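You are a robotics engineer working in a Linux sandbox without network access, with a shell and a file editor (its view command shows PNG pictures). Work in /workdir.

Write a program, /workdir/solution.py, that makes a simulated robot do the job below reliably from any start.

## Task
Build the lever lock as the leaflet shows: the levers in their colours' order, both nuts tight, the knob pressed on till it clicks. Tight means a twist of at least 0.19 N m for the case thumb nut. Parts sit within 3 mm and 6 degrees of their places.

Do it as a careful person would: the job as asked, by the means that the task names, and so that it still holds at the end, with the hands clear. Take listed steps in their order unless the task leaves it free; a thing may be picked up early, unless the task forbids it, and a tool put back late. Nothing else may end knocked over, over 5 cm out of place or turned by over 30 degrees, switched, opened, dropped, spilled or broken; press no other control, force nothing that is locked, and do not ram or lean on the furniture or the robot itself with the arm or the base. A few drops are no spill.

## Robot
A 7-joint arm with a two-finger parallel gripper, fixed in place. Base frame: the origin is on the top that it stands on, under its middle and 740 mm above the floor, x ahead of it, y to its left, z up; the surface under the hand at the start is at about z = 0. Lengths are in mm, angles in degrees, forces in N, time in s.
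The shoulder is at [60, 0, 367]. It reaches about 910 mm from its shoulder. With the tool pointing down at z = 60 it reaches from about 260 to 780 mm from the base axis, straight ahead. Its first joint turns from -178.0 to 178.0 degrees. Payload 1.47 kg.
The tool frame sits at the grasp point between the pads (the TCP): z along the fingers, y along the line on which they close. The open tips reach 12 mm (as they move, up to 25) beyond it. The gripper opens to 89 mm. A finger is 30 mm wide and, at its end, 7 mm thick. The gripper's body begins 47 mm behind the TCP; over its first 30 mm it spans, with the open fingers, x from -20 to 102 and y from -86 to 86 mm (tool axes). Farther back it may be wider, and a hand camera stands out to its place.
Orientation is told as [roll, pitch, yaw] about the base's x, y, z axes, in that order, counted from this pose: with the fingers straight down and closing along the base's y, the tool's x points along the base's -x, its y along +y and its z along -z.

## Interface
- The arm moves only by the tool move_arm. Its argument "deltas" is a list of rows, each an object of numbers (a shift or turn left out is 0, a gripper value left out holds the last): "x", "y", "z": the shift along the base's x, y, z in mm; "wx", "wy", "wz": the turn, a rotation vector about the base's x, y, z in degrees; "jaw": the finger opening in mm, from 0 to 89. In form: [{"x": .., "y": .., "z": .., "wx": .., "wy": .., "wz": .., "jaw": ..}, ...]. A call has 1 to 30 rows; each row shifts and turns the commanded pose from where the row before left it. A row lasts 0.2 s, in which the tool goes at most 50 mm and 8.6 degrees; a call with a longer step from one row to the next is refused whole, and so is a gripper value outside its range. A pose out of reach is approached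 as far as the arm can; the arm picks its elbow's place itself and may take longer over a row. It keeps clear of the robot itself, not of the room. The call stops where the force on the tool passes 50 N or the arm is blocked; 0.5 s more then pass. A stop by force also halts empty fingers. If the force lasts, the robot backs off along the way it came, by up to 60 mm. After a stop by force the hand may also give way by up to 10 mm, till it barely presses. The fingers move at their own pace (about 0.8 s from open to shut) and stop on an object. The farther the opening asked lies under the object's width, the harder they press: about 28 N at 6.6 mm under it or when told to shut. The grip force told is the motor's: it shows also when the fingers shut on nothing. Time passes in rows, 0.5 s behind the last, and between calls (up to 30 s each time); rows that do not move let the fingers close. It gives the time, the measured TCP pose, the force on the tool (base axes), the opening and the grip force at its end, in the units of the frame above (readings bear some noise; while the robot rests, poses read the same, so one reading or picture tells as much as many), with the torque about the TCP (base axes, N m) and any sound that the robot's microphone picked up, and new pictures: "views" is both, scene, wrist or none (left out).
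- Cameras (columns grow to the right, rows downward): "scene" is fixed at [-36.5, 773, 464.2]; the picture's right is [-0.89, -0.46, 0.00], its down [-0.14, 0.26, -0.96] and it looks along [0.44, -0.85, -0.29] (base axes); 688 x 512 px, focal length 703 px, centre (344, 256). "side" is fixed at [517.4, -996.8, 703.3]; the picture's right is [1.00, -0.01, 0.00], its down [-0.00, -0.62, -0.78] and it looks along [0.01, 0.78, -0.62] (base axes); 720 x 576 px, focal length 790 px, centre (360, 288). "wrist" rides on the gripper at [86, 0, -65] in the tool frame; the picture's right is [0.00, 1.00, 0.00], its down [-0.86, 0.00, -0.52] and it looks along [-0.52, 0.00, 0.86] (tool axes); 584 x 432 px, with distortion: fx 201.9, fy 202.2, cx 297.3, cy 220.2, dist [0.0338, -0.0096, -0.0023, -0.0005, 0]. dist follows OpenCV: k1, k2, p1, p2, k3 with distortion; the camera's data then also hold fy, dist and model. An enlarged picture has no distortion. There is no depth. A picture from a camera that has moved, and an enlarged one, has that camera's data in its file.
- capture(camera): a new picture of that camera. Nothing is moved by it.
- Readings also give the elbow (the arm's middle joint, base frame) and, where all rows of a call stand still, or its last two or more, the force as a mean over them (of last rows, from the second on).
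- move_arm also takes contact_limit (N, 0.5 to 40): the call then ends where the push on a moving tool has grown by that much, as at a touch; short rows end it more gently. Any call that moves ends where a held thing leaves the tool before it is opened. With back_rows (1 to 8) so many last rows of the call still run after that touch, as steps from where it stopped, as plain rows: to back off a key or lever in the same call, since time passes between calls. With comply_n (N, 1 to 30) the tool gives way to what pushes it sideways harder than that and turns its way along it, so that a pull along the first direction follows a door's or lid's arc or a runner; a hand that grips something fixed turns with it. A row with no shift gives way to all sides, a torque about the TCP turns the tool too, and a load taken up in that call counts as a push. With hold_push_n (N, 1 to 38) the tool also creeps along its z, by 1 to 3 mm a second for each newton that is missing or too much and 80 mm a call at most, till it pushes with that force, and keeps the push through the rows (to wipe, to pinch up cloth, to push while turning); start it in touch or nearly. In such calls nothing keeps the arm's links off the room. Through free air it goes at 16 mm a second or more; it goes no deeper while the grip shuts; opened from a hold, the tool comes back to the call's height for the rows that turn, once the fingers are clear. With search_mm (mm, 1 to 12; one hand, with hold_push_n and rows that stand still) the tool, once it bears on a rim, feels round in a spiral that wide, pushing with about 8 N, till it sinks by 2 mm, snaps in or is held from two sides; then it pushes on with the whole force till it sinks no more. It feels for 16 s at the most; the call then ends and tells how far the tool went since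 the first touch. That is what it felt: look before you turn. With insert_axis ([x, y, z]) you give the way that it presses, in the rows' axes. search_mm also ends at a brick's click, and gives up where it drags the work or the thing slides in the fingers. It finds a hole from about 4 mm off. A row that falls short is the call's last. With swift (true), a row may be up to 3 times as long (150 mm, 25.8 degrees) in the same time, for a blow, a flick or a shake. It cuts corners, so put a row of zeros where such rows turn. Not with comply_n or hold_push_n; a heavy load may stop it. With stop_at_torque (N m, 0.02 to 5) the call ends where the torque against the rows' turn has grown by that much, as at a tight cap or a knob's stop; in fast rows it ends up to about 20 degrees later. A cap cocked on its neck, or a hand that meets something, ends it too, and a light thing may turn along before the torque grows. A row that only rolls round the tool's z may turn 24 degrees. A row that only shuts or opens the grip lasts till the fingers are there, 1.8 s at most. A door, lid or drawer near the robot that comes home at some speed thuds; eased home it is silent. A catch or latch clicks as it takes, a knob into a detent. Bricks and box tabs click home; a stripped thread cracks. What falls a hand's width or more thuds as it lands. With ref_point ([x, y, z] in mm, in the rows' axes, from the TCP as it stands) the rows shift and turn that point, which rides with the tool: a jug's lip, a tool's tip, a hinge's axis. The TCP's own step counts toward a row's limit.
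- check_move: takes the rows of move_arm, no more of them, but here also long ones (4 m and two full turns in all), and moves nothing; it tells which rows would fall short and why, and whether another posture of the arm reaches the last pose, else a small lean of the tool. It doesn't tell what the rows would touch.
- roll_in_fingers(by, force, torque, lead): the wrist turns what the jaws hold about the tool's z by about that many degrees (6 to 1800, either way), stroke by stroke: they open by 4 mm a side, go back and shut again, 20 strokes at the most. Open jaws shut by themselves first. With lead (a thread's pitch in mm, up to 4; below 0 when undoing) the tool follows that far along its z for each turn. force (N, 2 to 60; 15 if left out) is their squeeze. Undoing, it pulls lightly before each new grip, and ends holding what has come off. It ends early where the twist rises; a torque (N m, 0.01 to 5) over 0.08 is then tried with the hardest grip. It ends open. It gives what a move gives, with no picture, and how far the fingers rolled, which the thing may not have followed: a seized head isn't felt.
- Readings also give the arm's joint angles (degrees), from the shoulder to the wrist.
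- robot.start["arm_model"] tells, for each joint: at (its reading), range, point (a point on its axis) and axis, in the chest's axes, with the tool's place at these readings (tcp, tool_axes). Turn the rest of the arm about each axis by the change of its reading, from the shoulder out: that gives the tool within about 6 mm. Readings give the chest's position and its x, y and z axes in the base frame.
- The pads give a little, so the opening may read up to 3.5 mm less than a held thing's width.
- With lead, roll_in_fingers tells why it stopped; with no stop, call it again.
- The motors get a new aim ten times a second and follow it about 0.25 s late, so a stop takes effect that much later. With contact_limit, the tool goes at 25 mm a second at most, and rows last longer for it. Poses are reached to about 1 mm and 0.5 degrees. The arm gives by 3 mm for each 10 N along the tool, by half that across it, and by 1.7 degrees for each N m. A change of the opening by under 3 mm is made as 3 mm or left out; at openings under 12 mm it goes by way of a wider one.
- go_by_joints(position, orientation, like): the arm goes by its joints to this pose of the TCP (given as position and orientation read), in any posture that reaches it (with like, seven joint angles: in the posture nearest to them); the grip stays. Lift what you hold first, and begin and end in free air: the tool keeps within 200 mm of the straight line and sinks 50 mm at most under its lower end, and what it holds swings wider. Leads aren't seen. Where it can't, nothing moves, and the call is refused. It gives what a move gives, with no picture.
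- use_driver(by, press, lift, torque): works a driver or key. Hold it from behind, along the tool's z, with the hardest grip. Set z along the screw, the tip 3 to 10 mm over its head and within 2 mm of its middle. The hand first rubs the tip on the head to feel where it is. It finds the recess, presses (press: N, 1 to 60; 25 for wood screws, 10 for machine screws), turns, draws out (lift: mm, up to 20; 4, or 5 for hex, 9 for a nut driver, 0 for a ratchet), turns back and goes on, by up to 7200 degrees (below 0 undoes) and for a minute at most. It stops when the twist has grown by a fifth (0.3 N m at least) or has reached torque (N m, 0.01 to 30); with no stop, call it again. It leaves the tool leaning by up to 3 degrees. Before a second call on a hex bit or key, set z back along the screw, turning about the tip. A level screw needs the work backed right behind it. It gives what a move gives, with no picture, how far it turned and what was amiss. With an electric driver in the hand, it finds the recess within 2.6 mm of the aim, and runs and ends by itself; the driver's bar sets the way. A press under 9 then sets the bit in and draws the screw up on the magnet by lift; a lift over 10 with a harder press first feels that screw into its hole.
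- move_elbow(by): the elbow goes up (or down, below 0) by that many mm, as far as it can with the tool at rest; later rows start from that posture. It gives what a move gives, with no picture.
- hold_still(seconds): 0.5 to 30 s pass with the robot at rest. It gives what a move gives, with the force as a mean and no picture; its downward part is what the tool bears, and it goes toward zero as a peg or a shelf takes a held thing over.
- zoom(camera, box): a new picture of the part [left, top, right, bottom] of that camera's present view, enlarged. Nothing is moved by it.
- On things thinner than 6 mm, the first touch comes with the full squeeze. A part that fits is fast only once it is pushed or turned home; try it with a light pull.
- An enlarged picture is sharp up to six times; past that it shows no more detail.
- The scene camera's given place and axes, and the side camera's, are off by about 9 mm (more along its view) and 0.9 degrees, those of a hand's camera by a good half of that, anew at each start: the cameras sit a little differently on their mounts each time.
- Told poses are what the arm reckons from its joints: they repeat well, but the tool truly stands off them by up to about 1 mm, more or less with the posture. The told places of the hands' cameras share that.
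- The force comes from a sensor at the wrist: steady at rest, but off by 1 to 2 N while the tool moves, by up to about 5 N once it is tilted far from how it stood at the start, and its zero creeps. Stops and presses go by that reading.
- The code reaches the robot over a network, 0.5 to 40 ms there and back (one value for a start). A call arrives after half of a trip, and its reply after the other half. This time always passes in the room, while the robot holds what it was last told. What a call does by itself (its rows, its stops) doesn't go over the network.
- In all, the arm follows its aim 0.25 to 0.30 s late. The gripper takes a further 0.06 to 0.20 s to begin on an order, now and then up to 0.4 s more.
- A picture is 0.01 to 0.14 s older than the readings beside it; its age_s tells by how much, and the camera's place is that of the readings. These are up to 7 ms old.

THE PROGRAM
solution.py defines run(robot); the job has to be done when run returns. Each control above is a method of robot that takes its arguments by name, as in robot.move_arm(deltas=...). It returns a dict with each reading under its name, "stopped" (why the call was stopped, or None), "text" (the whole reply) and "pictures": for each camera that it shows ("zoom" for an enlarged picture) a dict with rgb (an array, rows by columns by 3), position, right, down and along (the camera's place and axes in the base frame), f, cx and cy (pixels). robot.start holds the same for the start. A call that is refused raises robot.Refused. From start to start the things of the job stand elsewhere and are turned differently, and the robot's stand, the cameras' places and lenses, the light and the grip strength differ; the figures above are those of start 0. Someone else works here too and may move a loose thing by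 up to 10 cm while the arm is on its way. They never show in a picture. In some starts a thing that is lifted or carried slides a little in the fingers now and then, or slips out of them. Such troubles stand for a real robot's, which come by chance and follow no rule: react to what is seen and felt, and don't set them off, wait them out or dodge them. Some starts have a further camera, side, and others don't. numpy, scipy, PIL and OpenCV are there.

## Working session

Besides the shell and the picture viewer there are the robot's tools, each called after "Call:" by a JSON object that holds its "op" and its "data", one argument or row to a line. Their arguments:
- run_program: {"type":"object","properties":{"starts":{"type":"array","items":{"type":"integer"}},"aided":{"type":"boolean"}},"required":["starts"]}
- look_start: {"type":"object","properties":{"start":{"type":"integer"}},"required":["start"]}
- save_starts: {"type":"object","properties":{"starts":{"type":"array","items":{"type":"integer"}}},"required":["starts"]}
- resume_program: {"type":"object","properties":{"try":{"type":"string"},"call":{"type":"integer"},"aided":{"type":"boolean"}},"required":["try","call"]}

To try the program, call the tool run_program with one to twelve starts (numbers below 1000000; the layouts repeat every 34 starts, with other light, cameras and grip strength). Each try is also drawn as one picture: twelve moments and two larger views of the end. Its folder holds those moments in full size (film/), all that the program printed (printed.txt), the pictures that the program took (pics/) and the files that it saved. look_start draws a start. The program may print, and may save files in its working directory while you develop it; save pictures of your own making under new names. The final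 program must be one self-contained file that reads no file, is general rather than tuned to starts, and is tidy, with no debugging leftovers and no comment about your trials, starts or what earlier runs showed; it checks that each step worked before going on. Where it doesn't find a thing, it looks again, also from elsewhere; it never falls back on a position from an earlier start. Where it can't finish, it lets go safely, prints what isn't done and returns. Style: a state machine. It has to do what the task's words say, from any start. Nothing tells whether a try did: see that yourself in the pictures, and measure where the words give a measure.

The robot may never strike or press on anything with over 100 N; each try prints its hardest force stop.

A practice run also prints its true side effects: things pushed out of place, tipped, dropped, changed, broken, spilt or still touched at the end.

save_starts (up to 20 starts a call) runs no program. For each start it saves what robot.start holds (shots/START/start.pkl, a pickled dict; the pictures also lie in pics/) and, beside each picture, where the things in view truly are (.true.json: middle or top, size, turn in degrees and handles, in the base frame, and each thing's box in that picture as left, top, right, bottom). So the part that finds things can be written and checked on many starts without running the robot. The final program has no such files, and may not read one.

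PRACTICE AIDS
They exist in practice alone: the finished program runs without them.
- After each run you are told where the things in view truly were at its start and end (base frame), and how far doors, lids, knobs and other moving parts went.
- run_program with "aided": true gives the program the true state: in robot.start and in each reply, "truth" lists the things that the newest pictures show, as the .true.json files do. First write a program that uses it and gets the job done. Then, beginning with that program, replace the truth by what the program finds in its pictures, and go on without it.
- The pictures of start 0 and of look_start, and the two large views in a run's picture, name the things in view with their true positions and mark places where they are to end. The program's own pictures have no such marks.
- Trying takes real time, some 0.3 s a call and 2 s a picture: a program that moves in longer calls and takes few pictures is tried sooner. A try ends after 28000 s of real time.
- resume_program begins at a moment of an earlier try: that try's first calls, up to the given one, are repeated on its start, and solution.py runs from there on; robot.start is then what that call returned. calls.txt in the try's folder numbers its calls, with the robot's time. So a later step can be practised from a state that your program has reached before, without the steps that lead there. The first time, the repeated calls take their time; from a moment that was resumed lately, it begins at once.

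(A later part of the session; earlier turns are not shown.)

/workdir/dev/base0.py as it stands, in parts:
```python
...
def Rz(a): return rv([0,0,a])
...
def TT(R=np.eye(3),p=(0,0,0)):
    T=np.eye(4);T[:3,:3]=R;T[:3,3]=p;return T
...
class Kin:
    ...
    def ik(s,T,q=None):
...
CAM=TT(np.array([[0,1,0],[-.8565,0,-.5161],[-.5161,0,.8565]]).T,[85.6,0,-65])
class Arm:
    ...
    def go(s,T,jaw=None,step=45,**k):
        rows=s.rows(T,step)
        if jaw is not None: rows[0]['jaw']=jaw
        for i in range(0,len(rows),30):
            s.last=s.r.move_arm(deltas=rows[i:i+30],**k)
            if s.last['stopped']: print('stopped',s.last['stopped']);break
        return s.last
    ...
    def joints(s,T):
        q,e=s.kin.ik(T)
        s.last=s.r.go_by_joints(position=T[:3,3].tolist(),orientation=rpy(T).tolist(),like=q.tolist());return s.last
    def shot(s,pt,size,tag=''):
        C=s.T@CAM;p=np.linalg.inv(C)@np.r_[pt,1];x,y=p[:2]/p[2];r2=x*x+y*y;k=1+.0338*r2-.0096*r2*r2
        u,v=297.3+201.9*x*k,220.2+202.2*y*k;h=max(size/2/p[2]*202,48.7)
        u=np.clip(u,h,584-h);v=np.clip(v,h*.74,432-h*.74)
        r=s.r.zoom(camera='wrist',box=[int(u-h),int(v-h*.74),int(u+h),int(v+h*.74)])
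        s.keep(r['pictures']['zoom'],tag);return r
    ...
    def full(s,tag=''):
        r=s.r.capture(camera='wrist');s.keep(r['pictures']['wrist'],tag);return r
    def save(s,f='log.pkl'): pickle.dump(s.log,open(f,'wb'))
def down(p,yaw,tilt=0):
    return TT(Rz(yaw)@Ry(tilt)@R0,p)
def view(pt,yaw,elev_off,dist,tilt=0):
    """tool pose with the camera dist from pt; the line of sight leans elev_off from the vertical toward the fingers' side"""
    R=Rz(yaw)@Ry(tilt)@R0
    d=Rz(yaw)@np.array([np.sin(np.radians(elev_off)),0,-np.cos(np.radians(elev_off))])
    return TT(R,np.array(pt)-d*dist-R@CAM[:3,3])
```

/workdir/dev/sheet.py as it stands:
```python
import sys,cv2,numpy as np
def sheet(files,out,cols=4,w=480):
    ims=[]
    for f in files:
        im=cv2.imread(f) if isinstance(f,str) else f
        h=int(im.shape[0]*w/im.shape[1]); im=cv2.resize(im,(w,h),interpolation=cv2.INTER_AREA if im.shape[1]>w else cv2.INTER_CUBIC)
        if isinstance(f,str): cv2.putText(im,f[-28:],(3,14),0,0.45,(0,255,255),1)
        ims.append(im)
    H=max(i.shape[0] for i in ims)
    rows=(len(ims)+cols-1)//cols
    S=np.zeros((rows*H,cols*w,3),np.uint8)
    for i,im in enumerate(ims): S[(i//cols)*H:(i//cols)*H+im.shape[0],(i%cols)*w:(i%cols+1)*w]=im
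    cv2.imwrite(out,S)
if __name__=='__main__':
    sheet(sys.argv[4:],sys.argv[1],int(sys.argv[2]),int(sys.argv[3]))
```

Call:
{"op": "run_program", "data": {
  "starts": [17],
  "aided": true
}}

```text
start 17: the program ran to its end; ended at 25 s after 41 calls; force stops 0; side effects: none; picture: runs/005_start17/film.png
truly, at the start (base frame, mm): dead bolt middle [281.0, -93.0, 31.0], turned 45.0 degrees; red lock lever middle [305.0, 74.0, 21.0], turned -45.0 degrees; yellow lock lever middle [223.0, -8.0, 21.0], turned -45.0 degrees; green lock lever middle [346.0, 115.0, 21.0], turned -45.0 degrees; blue lock lever middle [182.0, -49.0, 21.0], turned -45.0 degrees; white lock lever middle [264.0, 33.0, 21.0], turned -45.0 degrees; key curtain middle [513.0, -308.0, 23.0], turned -45.0 degrees; latch follower middle [548.0, -350.0, 25.0], turned -45.0 degrees; latch bolt middle [374.0, 8.0, 20.0], turned 28.0 degrees; bolt keep middle [383.0, -342.0, 16.0], turned -119.0 degrees; clear lock cover middle [663.0, -260.0, 27.0], turned -45.0 degrees; knob spindle middle [392.0, -258.0, 41.0], turned -45.0 degrees; bit key middle [438.0, -304.0, 53.0], turned -45.0 degrees; case thumb nut middle [309.0, -239.0, 9.0], turned -12.0 degrees; case thumb nut middle [216.0, -267.0, 7.0], turned -98.0 degrees; door knob middle [608.0, -382.0, 33.0], turned -45.0 degrees
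truly, at the end (base frame, mm): dead bolt middle [281.0, -93.0, 31.0], turned 45.0 degrees; red lock lever middle [305.0, 74.0, 21.0], turned -45.0 degrees; yellow lock lever middle [223.0, -8.0, 21.0], turned -45.0 degrees; green lock lever middle [346.0, 115.0, 21.0], turned -45.0 degrees; blue lock lever middle [182.0, -49.0, 21.0], turned -45.0 degrees; white lock lever middle [264.0, 33.0, 21.0], turned -45.0 degrees; key curtain middle [513.0, -308.0, 23.0], turned -45.0 degrees; latch follower middle [548.0, -350.0, 25.0], turned -45.0 degrees; latch bolt middle [374.0, 8.0, 20.0], turned 28.0 degrees; bolt keep middle [383.0, -342.0, 16.0], turned -119.0 degrees; clear lock cover middle [663.0, -260.0, 27.0], turned -45.0 degrees; knob spindle middle [392.0, -258.0, 41.0], turned -45.0 degrees; bit key middle [438.0, -304.0, 53.0], turned -45.0 degrees; case thumb nut middle [309.0, -239.0, 9.0], turned -12.0 degrees; case thumb nut middle [216.0, -267.0, 7.0], turned -98.0 degrees; door knob middle [608.0, -382.0, 33.0], turned -45.0 degrees
time_s: 2.7
position: [391.3, -172.4, 299.8]
orientation: [0.0, -0.2, 135.2]
ft_force: [0.2, 0.0, -0.2]
wrist_torque: [0.0, 0.03, 0.0]
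width: 88.8
gripper_force: 0.1
joint angles: [-27.6, -16.5, 0.1, 138.5, 0.1, 58.2, 17.3]
elbow: [30.9, 14.9, 662.8]
chest position: [0.1, -0.1, 367.0]
chest axes: [[1.0, 0.0, 0.0], [0.0, 1.0, 0.0], [0.0, 0.0, 1.0]]
[392.4, -173.5, 300.3] [ 392.         -173.14718626  300.        ]
[392.7, -173.7, 300.0]
[392.7, -173.6, 300.0] [0.0, 0.2, 135.0]
[392.7, -173.6, 300.0] [0.0, 0.2, 135.0]
[392.7, -173.7, 300.0] [0.0, 0.2, 135.0]
3.774761915206909
180 [453.4, -149.0, 260.2] [-24.7, -4.1, 3.8, 133.1, 0.7, 51.5, 23.9] 5.228994131088257
225 [442.3, -173.3, 260.1] [-24.1, -4.9, -0.3, 134.2, 0.0, 50.2, -24.8] 6.935542345046997
270 [453.8, -196.6, 261.1] [-23.6, -0.9, -2.9, 129.4, -0.1, 51.5, -71.2] 8.685070037841797
135 [477.3, -138.6, 260.7] [-19.7, -0.9, 1.4, 129.5, 0.0, 51.5, 71.5] 11.373441457748413
90 [500.4, -149.6, 260.5] [-19.1, 3.5, 0.4, 124.5, -0.1, 51.8, 116.4] 12.972636461257935
90 [537.4, -112.3, 175.5] [-15.2, 16.5, 2.0, 123.2, -1.0, 40.3, 122.5] 14.816740036010742
180 [416.1, -112.8, 174.7] [-23.3, -2.1, 5.8, 147.9, 0.1, 34.4, 27.2] 17.5634868144989
180 [501.1, -197.5, 136.8] [-30.6, 20.4, 6.4, 125.6, -3.9, 34.2, 23.9] 19.597321271896362
270 [501.7, -148.2, 137.2] [-41.1, 19.3, 22.1, 129.1, -12.6, 33.7, -54.7] 22.468132257461548
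```

```bash
cd /workdir; ls runs/005_start17 runs/005_start17/pics | head -20;  python3 dev/sheet.py dev/s.png 3 584 runs/005_start17/pics/00[1-6]_*.png
```

```text
runs/005_start17:
calls.txt
film
film.png
log.pkl
pics
printed.txt
solution.py

runs/005_start17/pics:
000_scene.json
000_scene.png
000_side.json
000_side.png
000_wrist.json
000_wrist.png
009_wrist.json
009_wrist.png
010_zoom.json
010_zoom.png[ WARN:0@0.007] global loadsave.cpp:275 findDecoder imread_('runs/005_start17/pics/00[1-6]_*.png'): can't open/read file: check file path/integrity
Traceback (most recent call last):
  File "/workdir/dev/sheet.py", line 15, in <module>
    sheet(sys.argv[4:],sys.argv[1],int(sys.argv[2]),int(sys.argv[3]))
    ~~~~~^^^^^^^^^^^^^^^^^^^^^^^^^^^^^^^^^^^^^^^^^^^^^^^^^^^^^^^^^^^^
  File "/workdir/dev/sheet.py", line 6, in sheet
    h=int(im.shape[0]*w/im.shape[1]); im=cv2.resize(im,(w,h),interpolation=cv2.INTER_AREA if im.shape[1]>w else cv2.INTER_CUBIC)
          ^^^^^^^^
AttributeError: 'NoneType' object has no attribute 'shape'
```

View /workdir/dev/s.png

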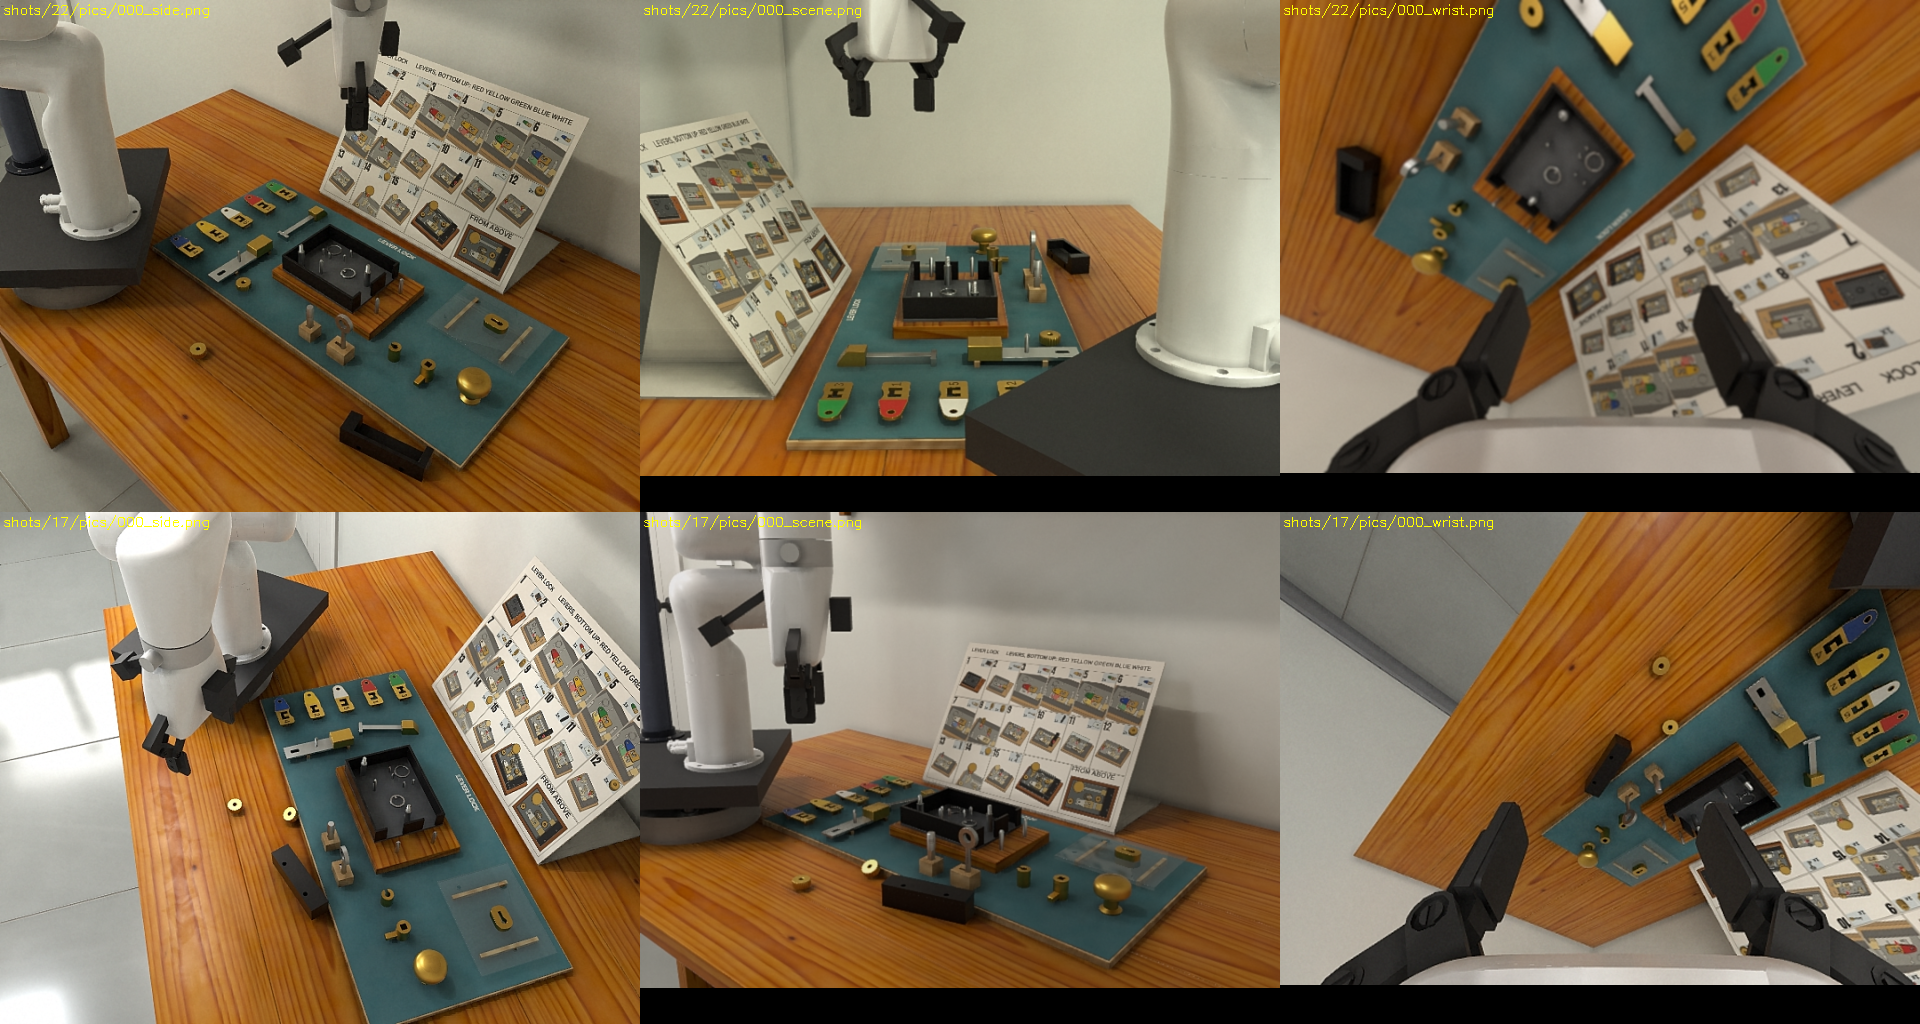

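```bash
cd /workdir; ls runs/005_start17/pics | grep png | tr '\n' ' ';  python3 dev/sheet.py dev/s.png 3 584 runs/005_start17/pics/0{09,10,13,29,32,35}_*.png
```

```text
000_scene.png 000_side.png 000_wrist.png 009_wrist.png 010_zoom.png 012_wrist.png 013_zoom.png 016_wrist.png 017_zoom.png 019_wrist.png 020_zoom.png 023_wrist.png 024_zoom.png 026_zoom.png 027_zoom.png 028_zoom.png 029_zoom.png 031_zoom.png 032_zoom.png 033_zoom.png 034_zoom.png 037_zoom.png 038_zoom.png 039_zoom.png 040_zoom.png 042_zoom.png 043_zoom.png 044_zoom.png 045_zoom.png [ WARN:0@0.040] global loadsave.cpp:275 findDecoder imread_('runs/005_start17/pics/035_*.png'): can't open/read file: check file path/integrity
Traceback (most recent call last):
  File "/workdir/dev/sheet.py", line 15, in <module>
    sheet(sys.argv[4:],sys.argv[1],int(sys.argv[2]),int(sys.argv[3]))
    ~~~~~^^^^^^^^^^^^^^^^^^^^^^^^^^^^^^^^^^^^^^^^^^^^^^^^^^^^^^^^^^^^
  File "/workdir/dev/sheet.py", line 6, in sheet
    h=int(im.shape[0]*w/im.shape[1]); im=cv2.resize(im,(w,h),interpolation=cv2.INTER_AREA if im.shape[1]>w else cv2.INTER_CUBIC)
          ^^^^^^^^
AttributeError: 'NoneType' object has no attribute 'shape'
```

View /workdir/dev/s.png

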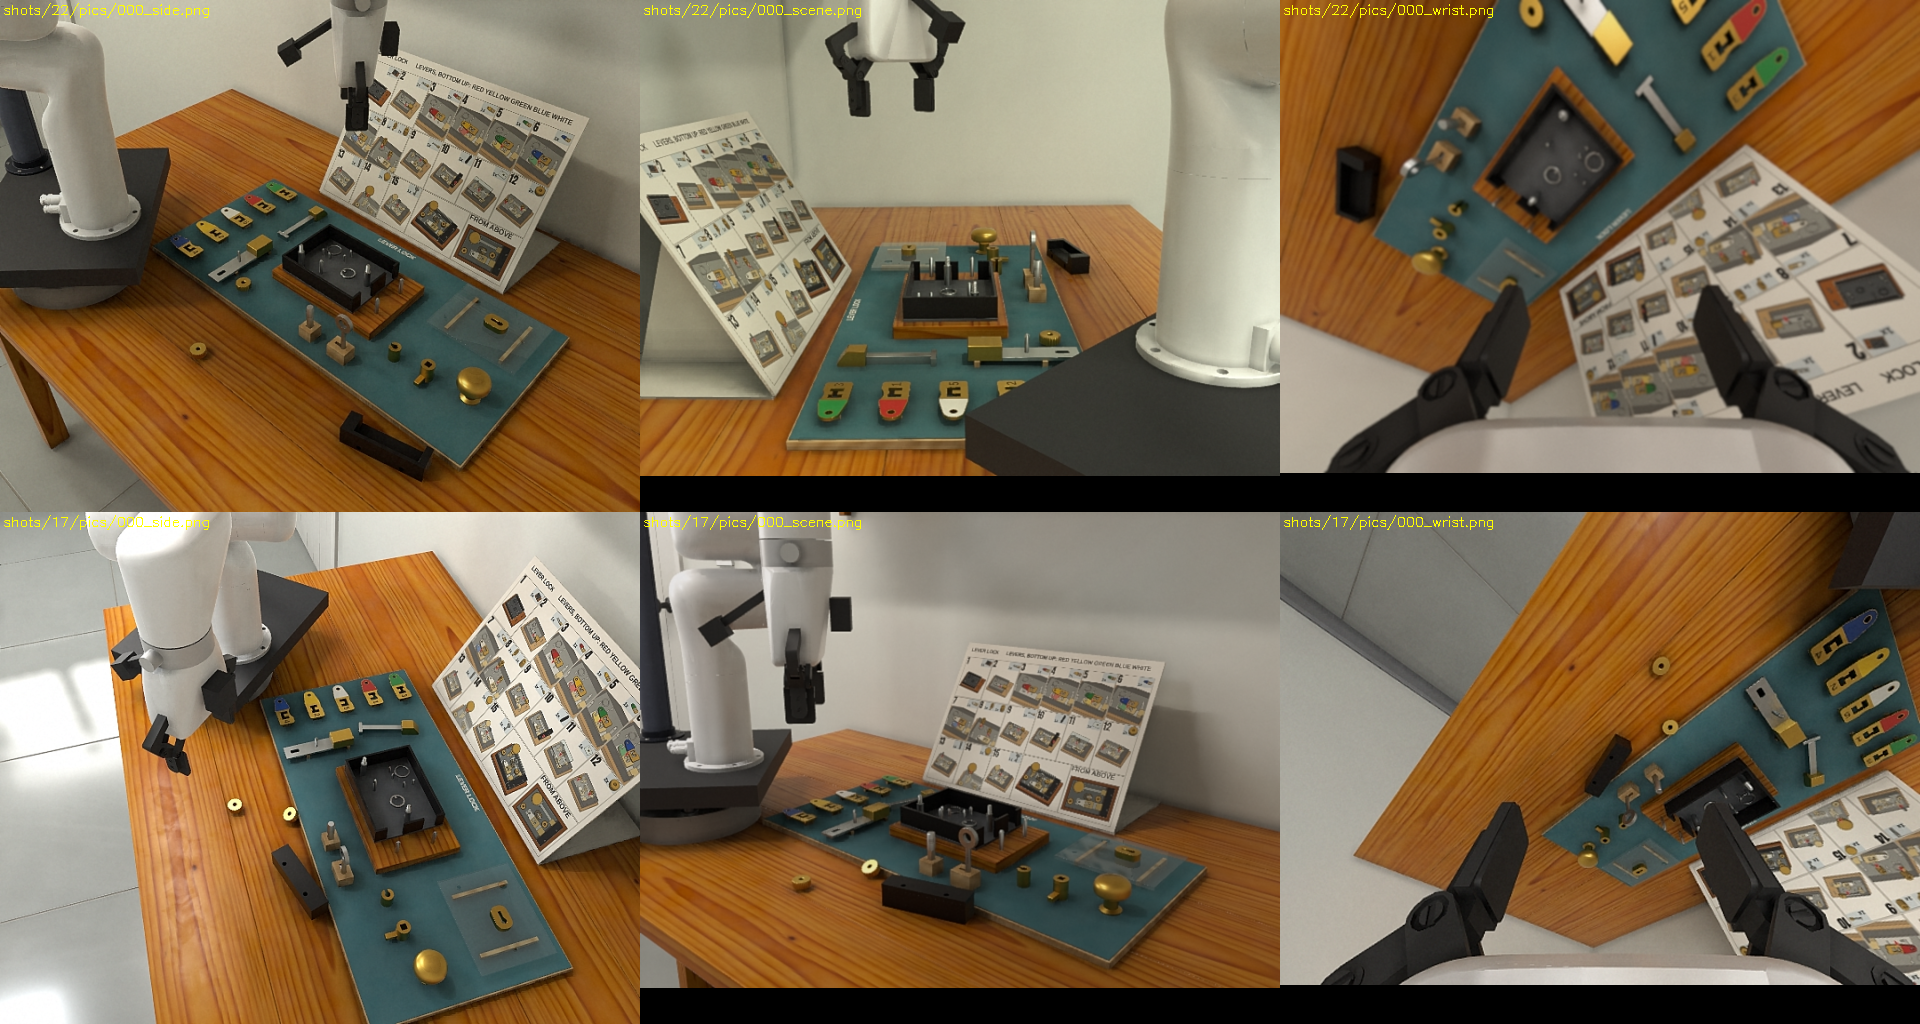

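```bash
cd /workdir; sed -i 's/^    ims=\[\]/    import os\n    if os.path.exists(out): os.remove(out)\n    ims=[]/' dev/sheet.py; python3 dev/sheet.py dev/s.png 3 584 runs/005_start17/pics/0{09,10,13,29,32,37}_*.png && echo ok
```

```text
ok
```

View /workdir/dev/s.png

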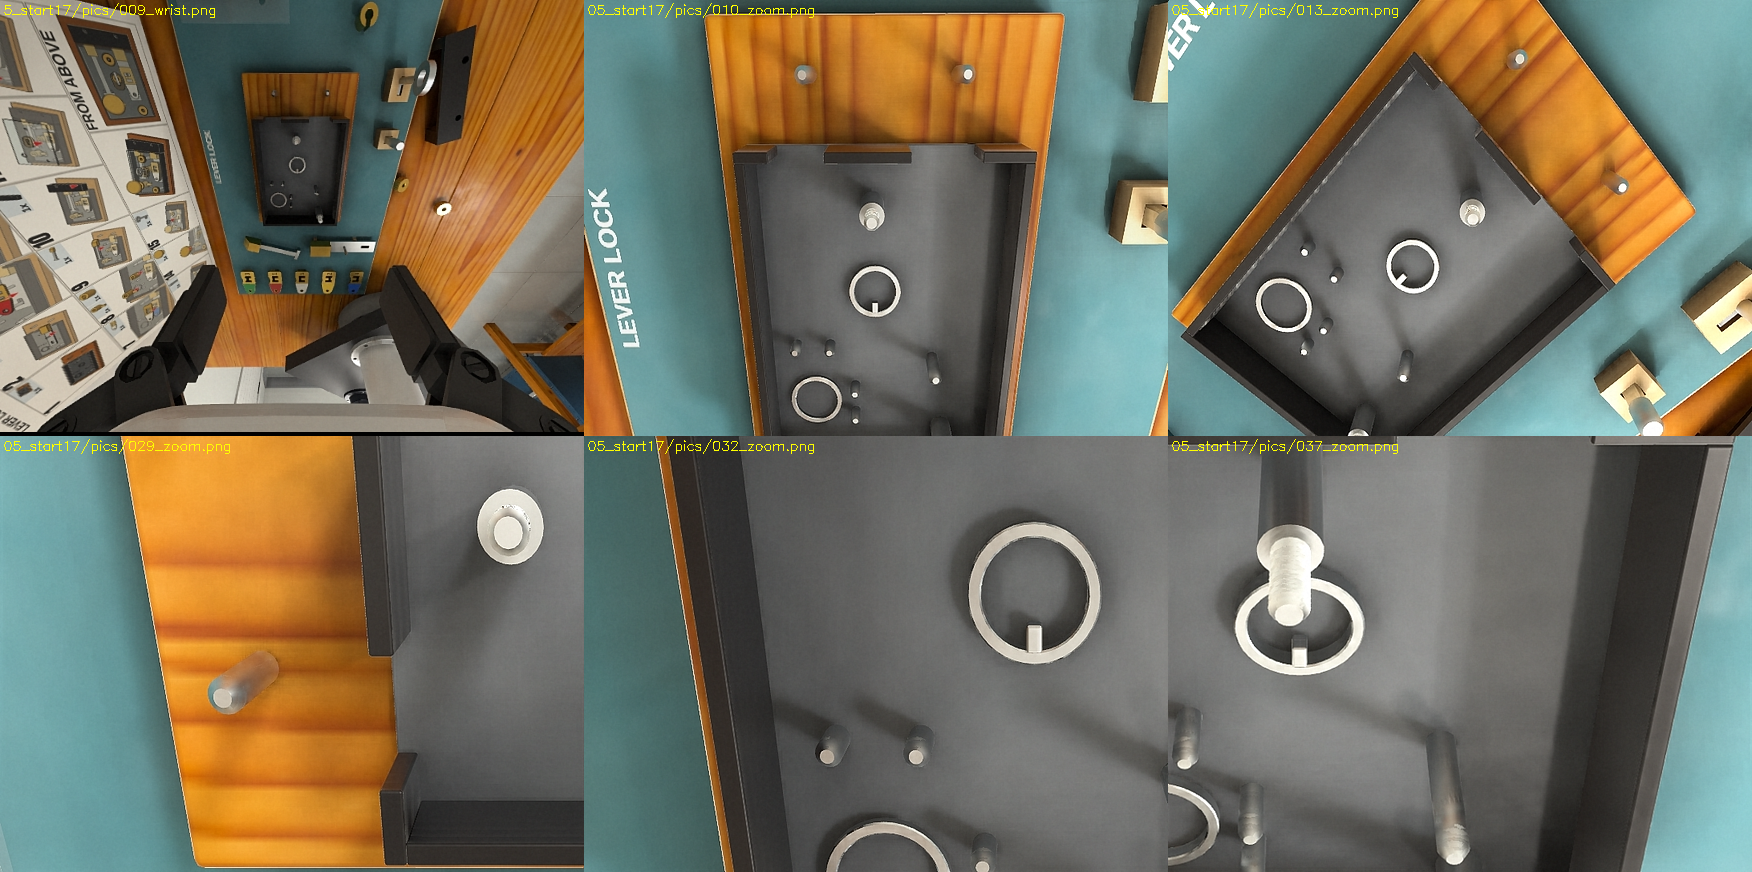

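```bash
cd /workdir; cat > dev/e2.py <<'E'
def run(robot):
    a=Arm(robot);t0=time.time()
    th={t['name']:t for t in robot.start['truth']}
    sp=np.array(th['knob spindle']['centre']);sp[2]=0;ang=-45
    M=TT(Rz(ang),sp);W=lambda u,v,z:(M@[u,v,z,1])[:3]
    a.joints(down(W(-60,60,300),ang+180))
    def L(n,du=0,dv=0,z=None):
        p=np.array(th[n]['centre'])+Rz(th[n]['yaw'])@[du,dv,0]
        if z is not None:p[2]=z
        return p
    groups=[[('case',W(u,120+v,40),90) for u in (-85,-25,35) for v in (-30,30)],
      [('lever',L('red lock lever'),90),('lever',L('white lock lever'),90),('lever',L('green lock lever'),90)],
      [('dead',L('dead bolt',-35),90),('dead',L('dead bolt',35),90)],
      [('latch',L('latch bolt',-30),90),('latch',L('latch bolt',30),90)],
      [('spindle',L('knob spindle'),90),('key',L('bit key'),120)],
      [('keep',L('bolt keep',0,-30),90),('keep',L('bolt keep',0,30),90)],
      [('nut',np.array([216,-267,7.]),60),('nutlean',np.array([309,-239,9.]),60)],
      [('curtain',L('key curtain'),60),('follower',L('latch follower'),60),('knob',L('door knob'),80)],
      [('cover',L('clear lock cover',u,v),100) for u in (-40,40) for v in (-30,30)]]
    cur=180
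    for g in groups:
        c=np.mean([x[1] for x in g],0);v=(np.linalg.inv(M)@np.r_[c,1])[1]
        for yaw,off in ((180,0),(180,45),(240,45),(285,45),(135,45),(90,45),(90,0),(50,45)):
            if v>130 and yaw>230: continue
            T=view(c,ang+yaw,off,(195-c[2])/np.cos(np.radians(off)))
            q,e=a.kin.ik(T)
            if e>1 or abs(q[6])>168 or np.hypot(T[0,3]-60,T[1,3])<230 or np.hypot(*((T@CAM)[:2,3]-[60,0]))<170: continue
            if abs(yaw-cur)>120: a.go(down((T[:3,3]+a.T[:3,3])/2+[0,0,30],ang+(yaw+cur)/2))
            cur=yaw
            a.go(T);a.last=robot.hold_still(seconds=.5)
            a.full('full')
            for tag,p,s in g: a.shot(p,s,tag)
    a.go(down(W(-60,60,250),ang+(cur+90)/2))
    a.go(down(W(0,150,200),ang+90,-20));a.full('leaf')
    for u in (-110,-20,70):
        for h in (40,120,200): a.shot(W(u,290+h*.6,h),130,'leaf')
    a.save()
E
cat dev/base0.py dev/e2.py > solution.py
```

```text
(no output)
```

Call:
{"op": "run_program", "data": {
  "starts": [17],
  "aided": true
}}

```text
start 17: the program ran to its end; ended at 210 s after 367 calls; force stops 0; side effects: none; picture: runs/006_start17/film.png
truly, at the start (base frame, mm): dead bolt middle [281.0, -93.0, 31.0], turned 45.0 degrees; red lock lever middle [305.0, 74.0, 21.0], turned -45.0 degrees; yellow lock lever middle [223.0, -8.0, 21.0], turned -45.0 degrees; green lock lever middle [346.0, 115.0, 21.0], turned -45.0 degrees; blue lock lever middle [182.0, -49.0, 21.0], turned -45.0 degrees; white lock lever middle [264.0, 33.0, 21.0], turned -45.0 degrees; key curtain middle [513.0, -308.0, 23.0], turned -45.0 degrees; latch follower middle [548.0, -350.0, 25.0], turned -45.0 degrees; latch bolt middle [374.0, 8.0, 20.0], turned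 28.0 degrees; bolt keep middle [383.0, -342.0, 16.0], turned -119.0 degrees; clear lock cover middle [663.0, -260.0, 27.0], turned -45.0 degrees; knob spindle middle [392.0, -258.0, 41.0], turned -45.0 degrees; bit key middle [438.0, -304.0, 53.0], turned -45.0 degrees; case thumb nut middle [309.0, -239.0, 9.0], turned -12.0 degrees; case thumb nut middle [216.0, -267.0, 7.0], turned -98.0 degrees; door knob middle [608.0, -382.0, 33.0], turned -45.0 degrees
truly, at the end (base frame, mm): dead bolt middle [281.0, -93.0, 31.0], turned 45.0 degrees; red lock lever middle [305.0, 74.0, 21.0], turned -45.0 degrees; yellow lock lever middle [223.0, -8.0, 21.0], turned -45.0 degrees; green lock lever middle [346.0, 115.0, 21.0], turned -45.0 degrees; blue lock lever middle [182.0, -49.0, 21.0], turned -45.0 degrees; white lock lever middle [264.0, 33.0, 21.0], turned -45.0 degrees; key curtain middle [513.0, -308.0, 23.0], turned -45.0 degrees; latch follower middle [548.0, -350.0, 25.0], turned -45.0 degrees; latch bolt middle [374.0, 8.0, 20.0], turned 28.0 degrees; bolt keep middle [383.0, -342.0, 16.0], turned -119.0 degrees; clear lock cover middle [663.0, -260.0, 27.0], turned -45.0 degrees; knob spindle middle [392.0, -258.0, 41.0], turned -45.0 degrees; bit key middle [438.0, -304.0, 53.0], turned -45.0 degrees; case thumb nut middle [309.0, -239.0, 9.0], turned -12.0 degrees; case thumb nut middle [216.0, -267.0, 7.0], turned -98.0 degrees; door knob middle [608.0, -382.0, 33.0], turned -45.0 degrees
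```

```bash
cd /workdir/dev; cat > tags.py <<'E'
import pickle,sys,cv2
from sheet import sheet
def tagged(run,tags,sel=None):
    L=pickle.load(open(f'/workdir/runs/{run}/log.pkl','rb'));out=[]
    for i,l in enumerate(L):
        if l['tag'] in tags:
            im=l['pic']['rgb'][...,::-1].copy();cv2.putText(im,str(i),(4,24),0,.8,(255,0,255),2);out.append(im)
    return out if sel is None else [out[i] for i in sel]
if __name__=='__main__':
    ims=tagged(sys.argv[1],sys.argv[2].split(','),eval(sys.argv[5]) if len(sys.argv)>5 else None);print(len(ims))
    sheet(ims,'s.png',int(sys.argv[3]),int(sys.argv[4]))
E
python3 -c "
import pickle,collections
L=pickle.load(open('/workdir/runs/006_start17/log.pkl','rb'))
d=collections.defaultdict(list)
for i,l in enumerate(L): d[l['tag']].append(i)
for k,v in d.items(): print(k,v)
"; python3 tags.py 006_start17 curtain,follower,knob 6 330
```

```text
full [0, 7, 14, 21, 28, 35, 42, 49, 56, 60, 64, 68, 71, 74, 77, 80, 83, 86, 89, 92, 95, 98, 101, 104, 107, 110, 113, 116, 119, 122, 125, 128, 131, 134, 137, 140, 143, 146, 149, 152, 155, 158, 161, 164, 167, 170, 174, 178, 182, 186, 190, 194, 198, 202, 207, 212, 217, 222]
case [1, 2, 3, 4, 5, 6, 8, 9, 10, 11, 12, 13, 15, 16, 17, 18, 19, 20, 22, 23, 24, 25, 26, 27, 29, 30, 31, 32, 33, 34, 36, 37, 38, 39, 40, 41, 43, 44, 45, 46, 47, 48, 50, 51, 52, 53, 54, 55]
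lever [57, 58, 59, 61, 62, 63, 65, 66, 67]
dead [69, 70, 72, 73, 75, 76, 78, 79, 81, 82]
latch [84, 85, 87, 88, 90, 91, 93, 94, 96, 97]
spindle [99, 102, 105, 108, 111, 114, 117, 120]
key [100, 103, 106, 109, 112, 115, 118, 121]
keep [123, 124, 126, 127, 129, 130, 132, 133, 135, 136, 138, 139, 141, 142, 144, 145]
nut [147, 150, 153, 156, 159, 162, 165, 168]
nutlean [148, 151, 154, 157, 160, 163, 166, 169]
curtain [171, 175, 179, 183, 187, 191, 195, 199]
follower [172, 176, 180, 184, 188, 192, 196, 200]
knob [173, 177, 181, 185, 189, 193, 197, 201]
cover [203, 204, 205, 206, 208, 209, 210, 211, 213, 214, 215, 216, 218, 219, 220, 221, 223, 224, 225, 226]
leaf [227, 228, 229, 230, 231, 232, 233, 234, 235, 236]
24
```

View /workdir/dev/s.png

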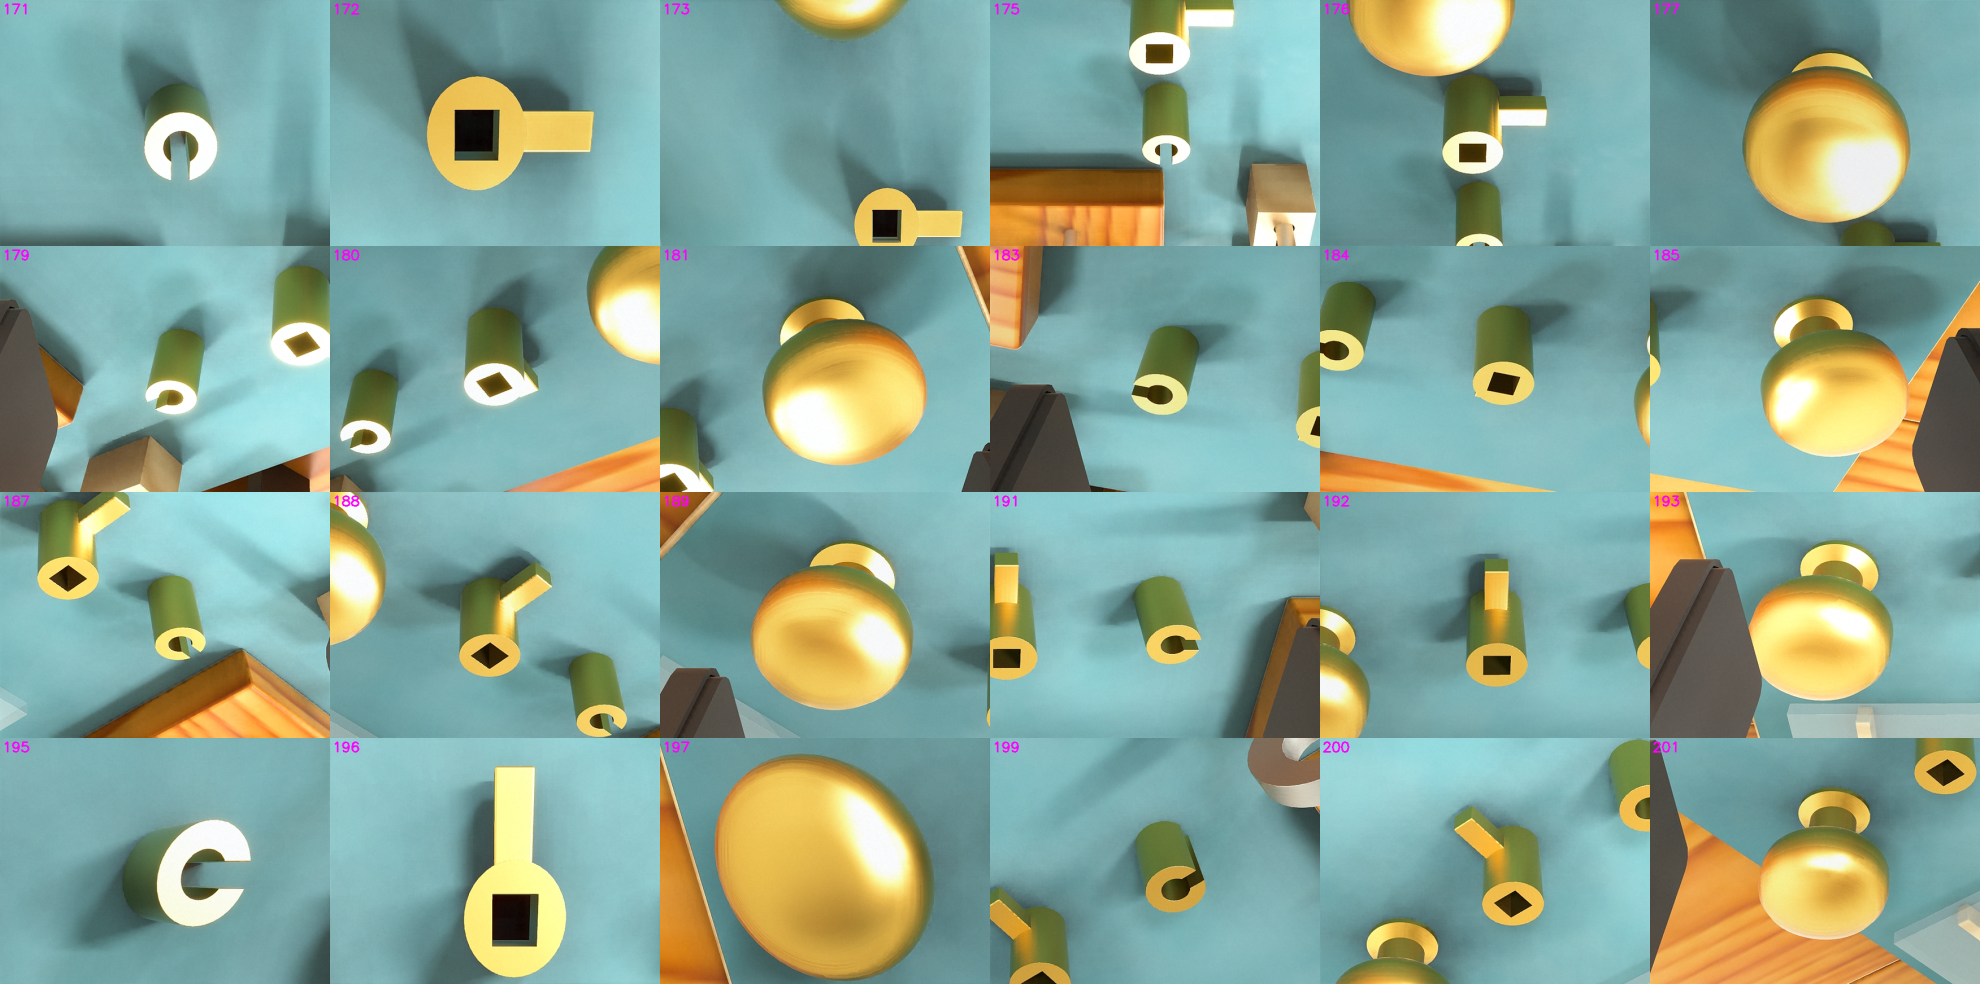

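```bash
cd /workdir/dev; python3 - <<'E'
import pickle,cv2
from sheet import sheet
L=pickle.load(open('/workdir/runs/006_start17/log.pkl','rb'))
def S(ids,out,cols,w):
    ims=[]
    for i in ids:
        im=L[i]['pic']['rgb'][...,::-1].copy();cv2.putText(im,str(i),(4,24),0,.8,(255,0,255),2);ims.append(im)
    sheet(ims,out,cols,w)
S([57,61,69,70,72,73,78,79,84,85,87,88,93,94,102,114,103,115,106,100],'s.png',5,400)
S([123,126,129,133,138,139,147,150,151,160,203,204,205,206,213,216,228,231,234,235],'s2.png',5,400)
E
```

```text
(no output)
```

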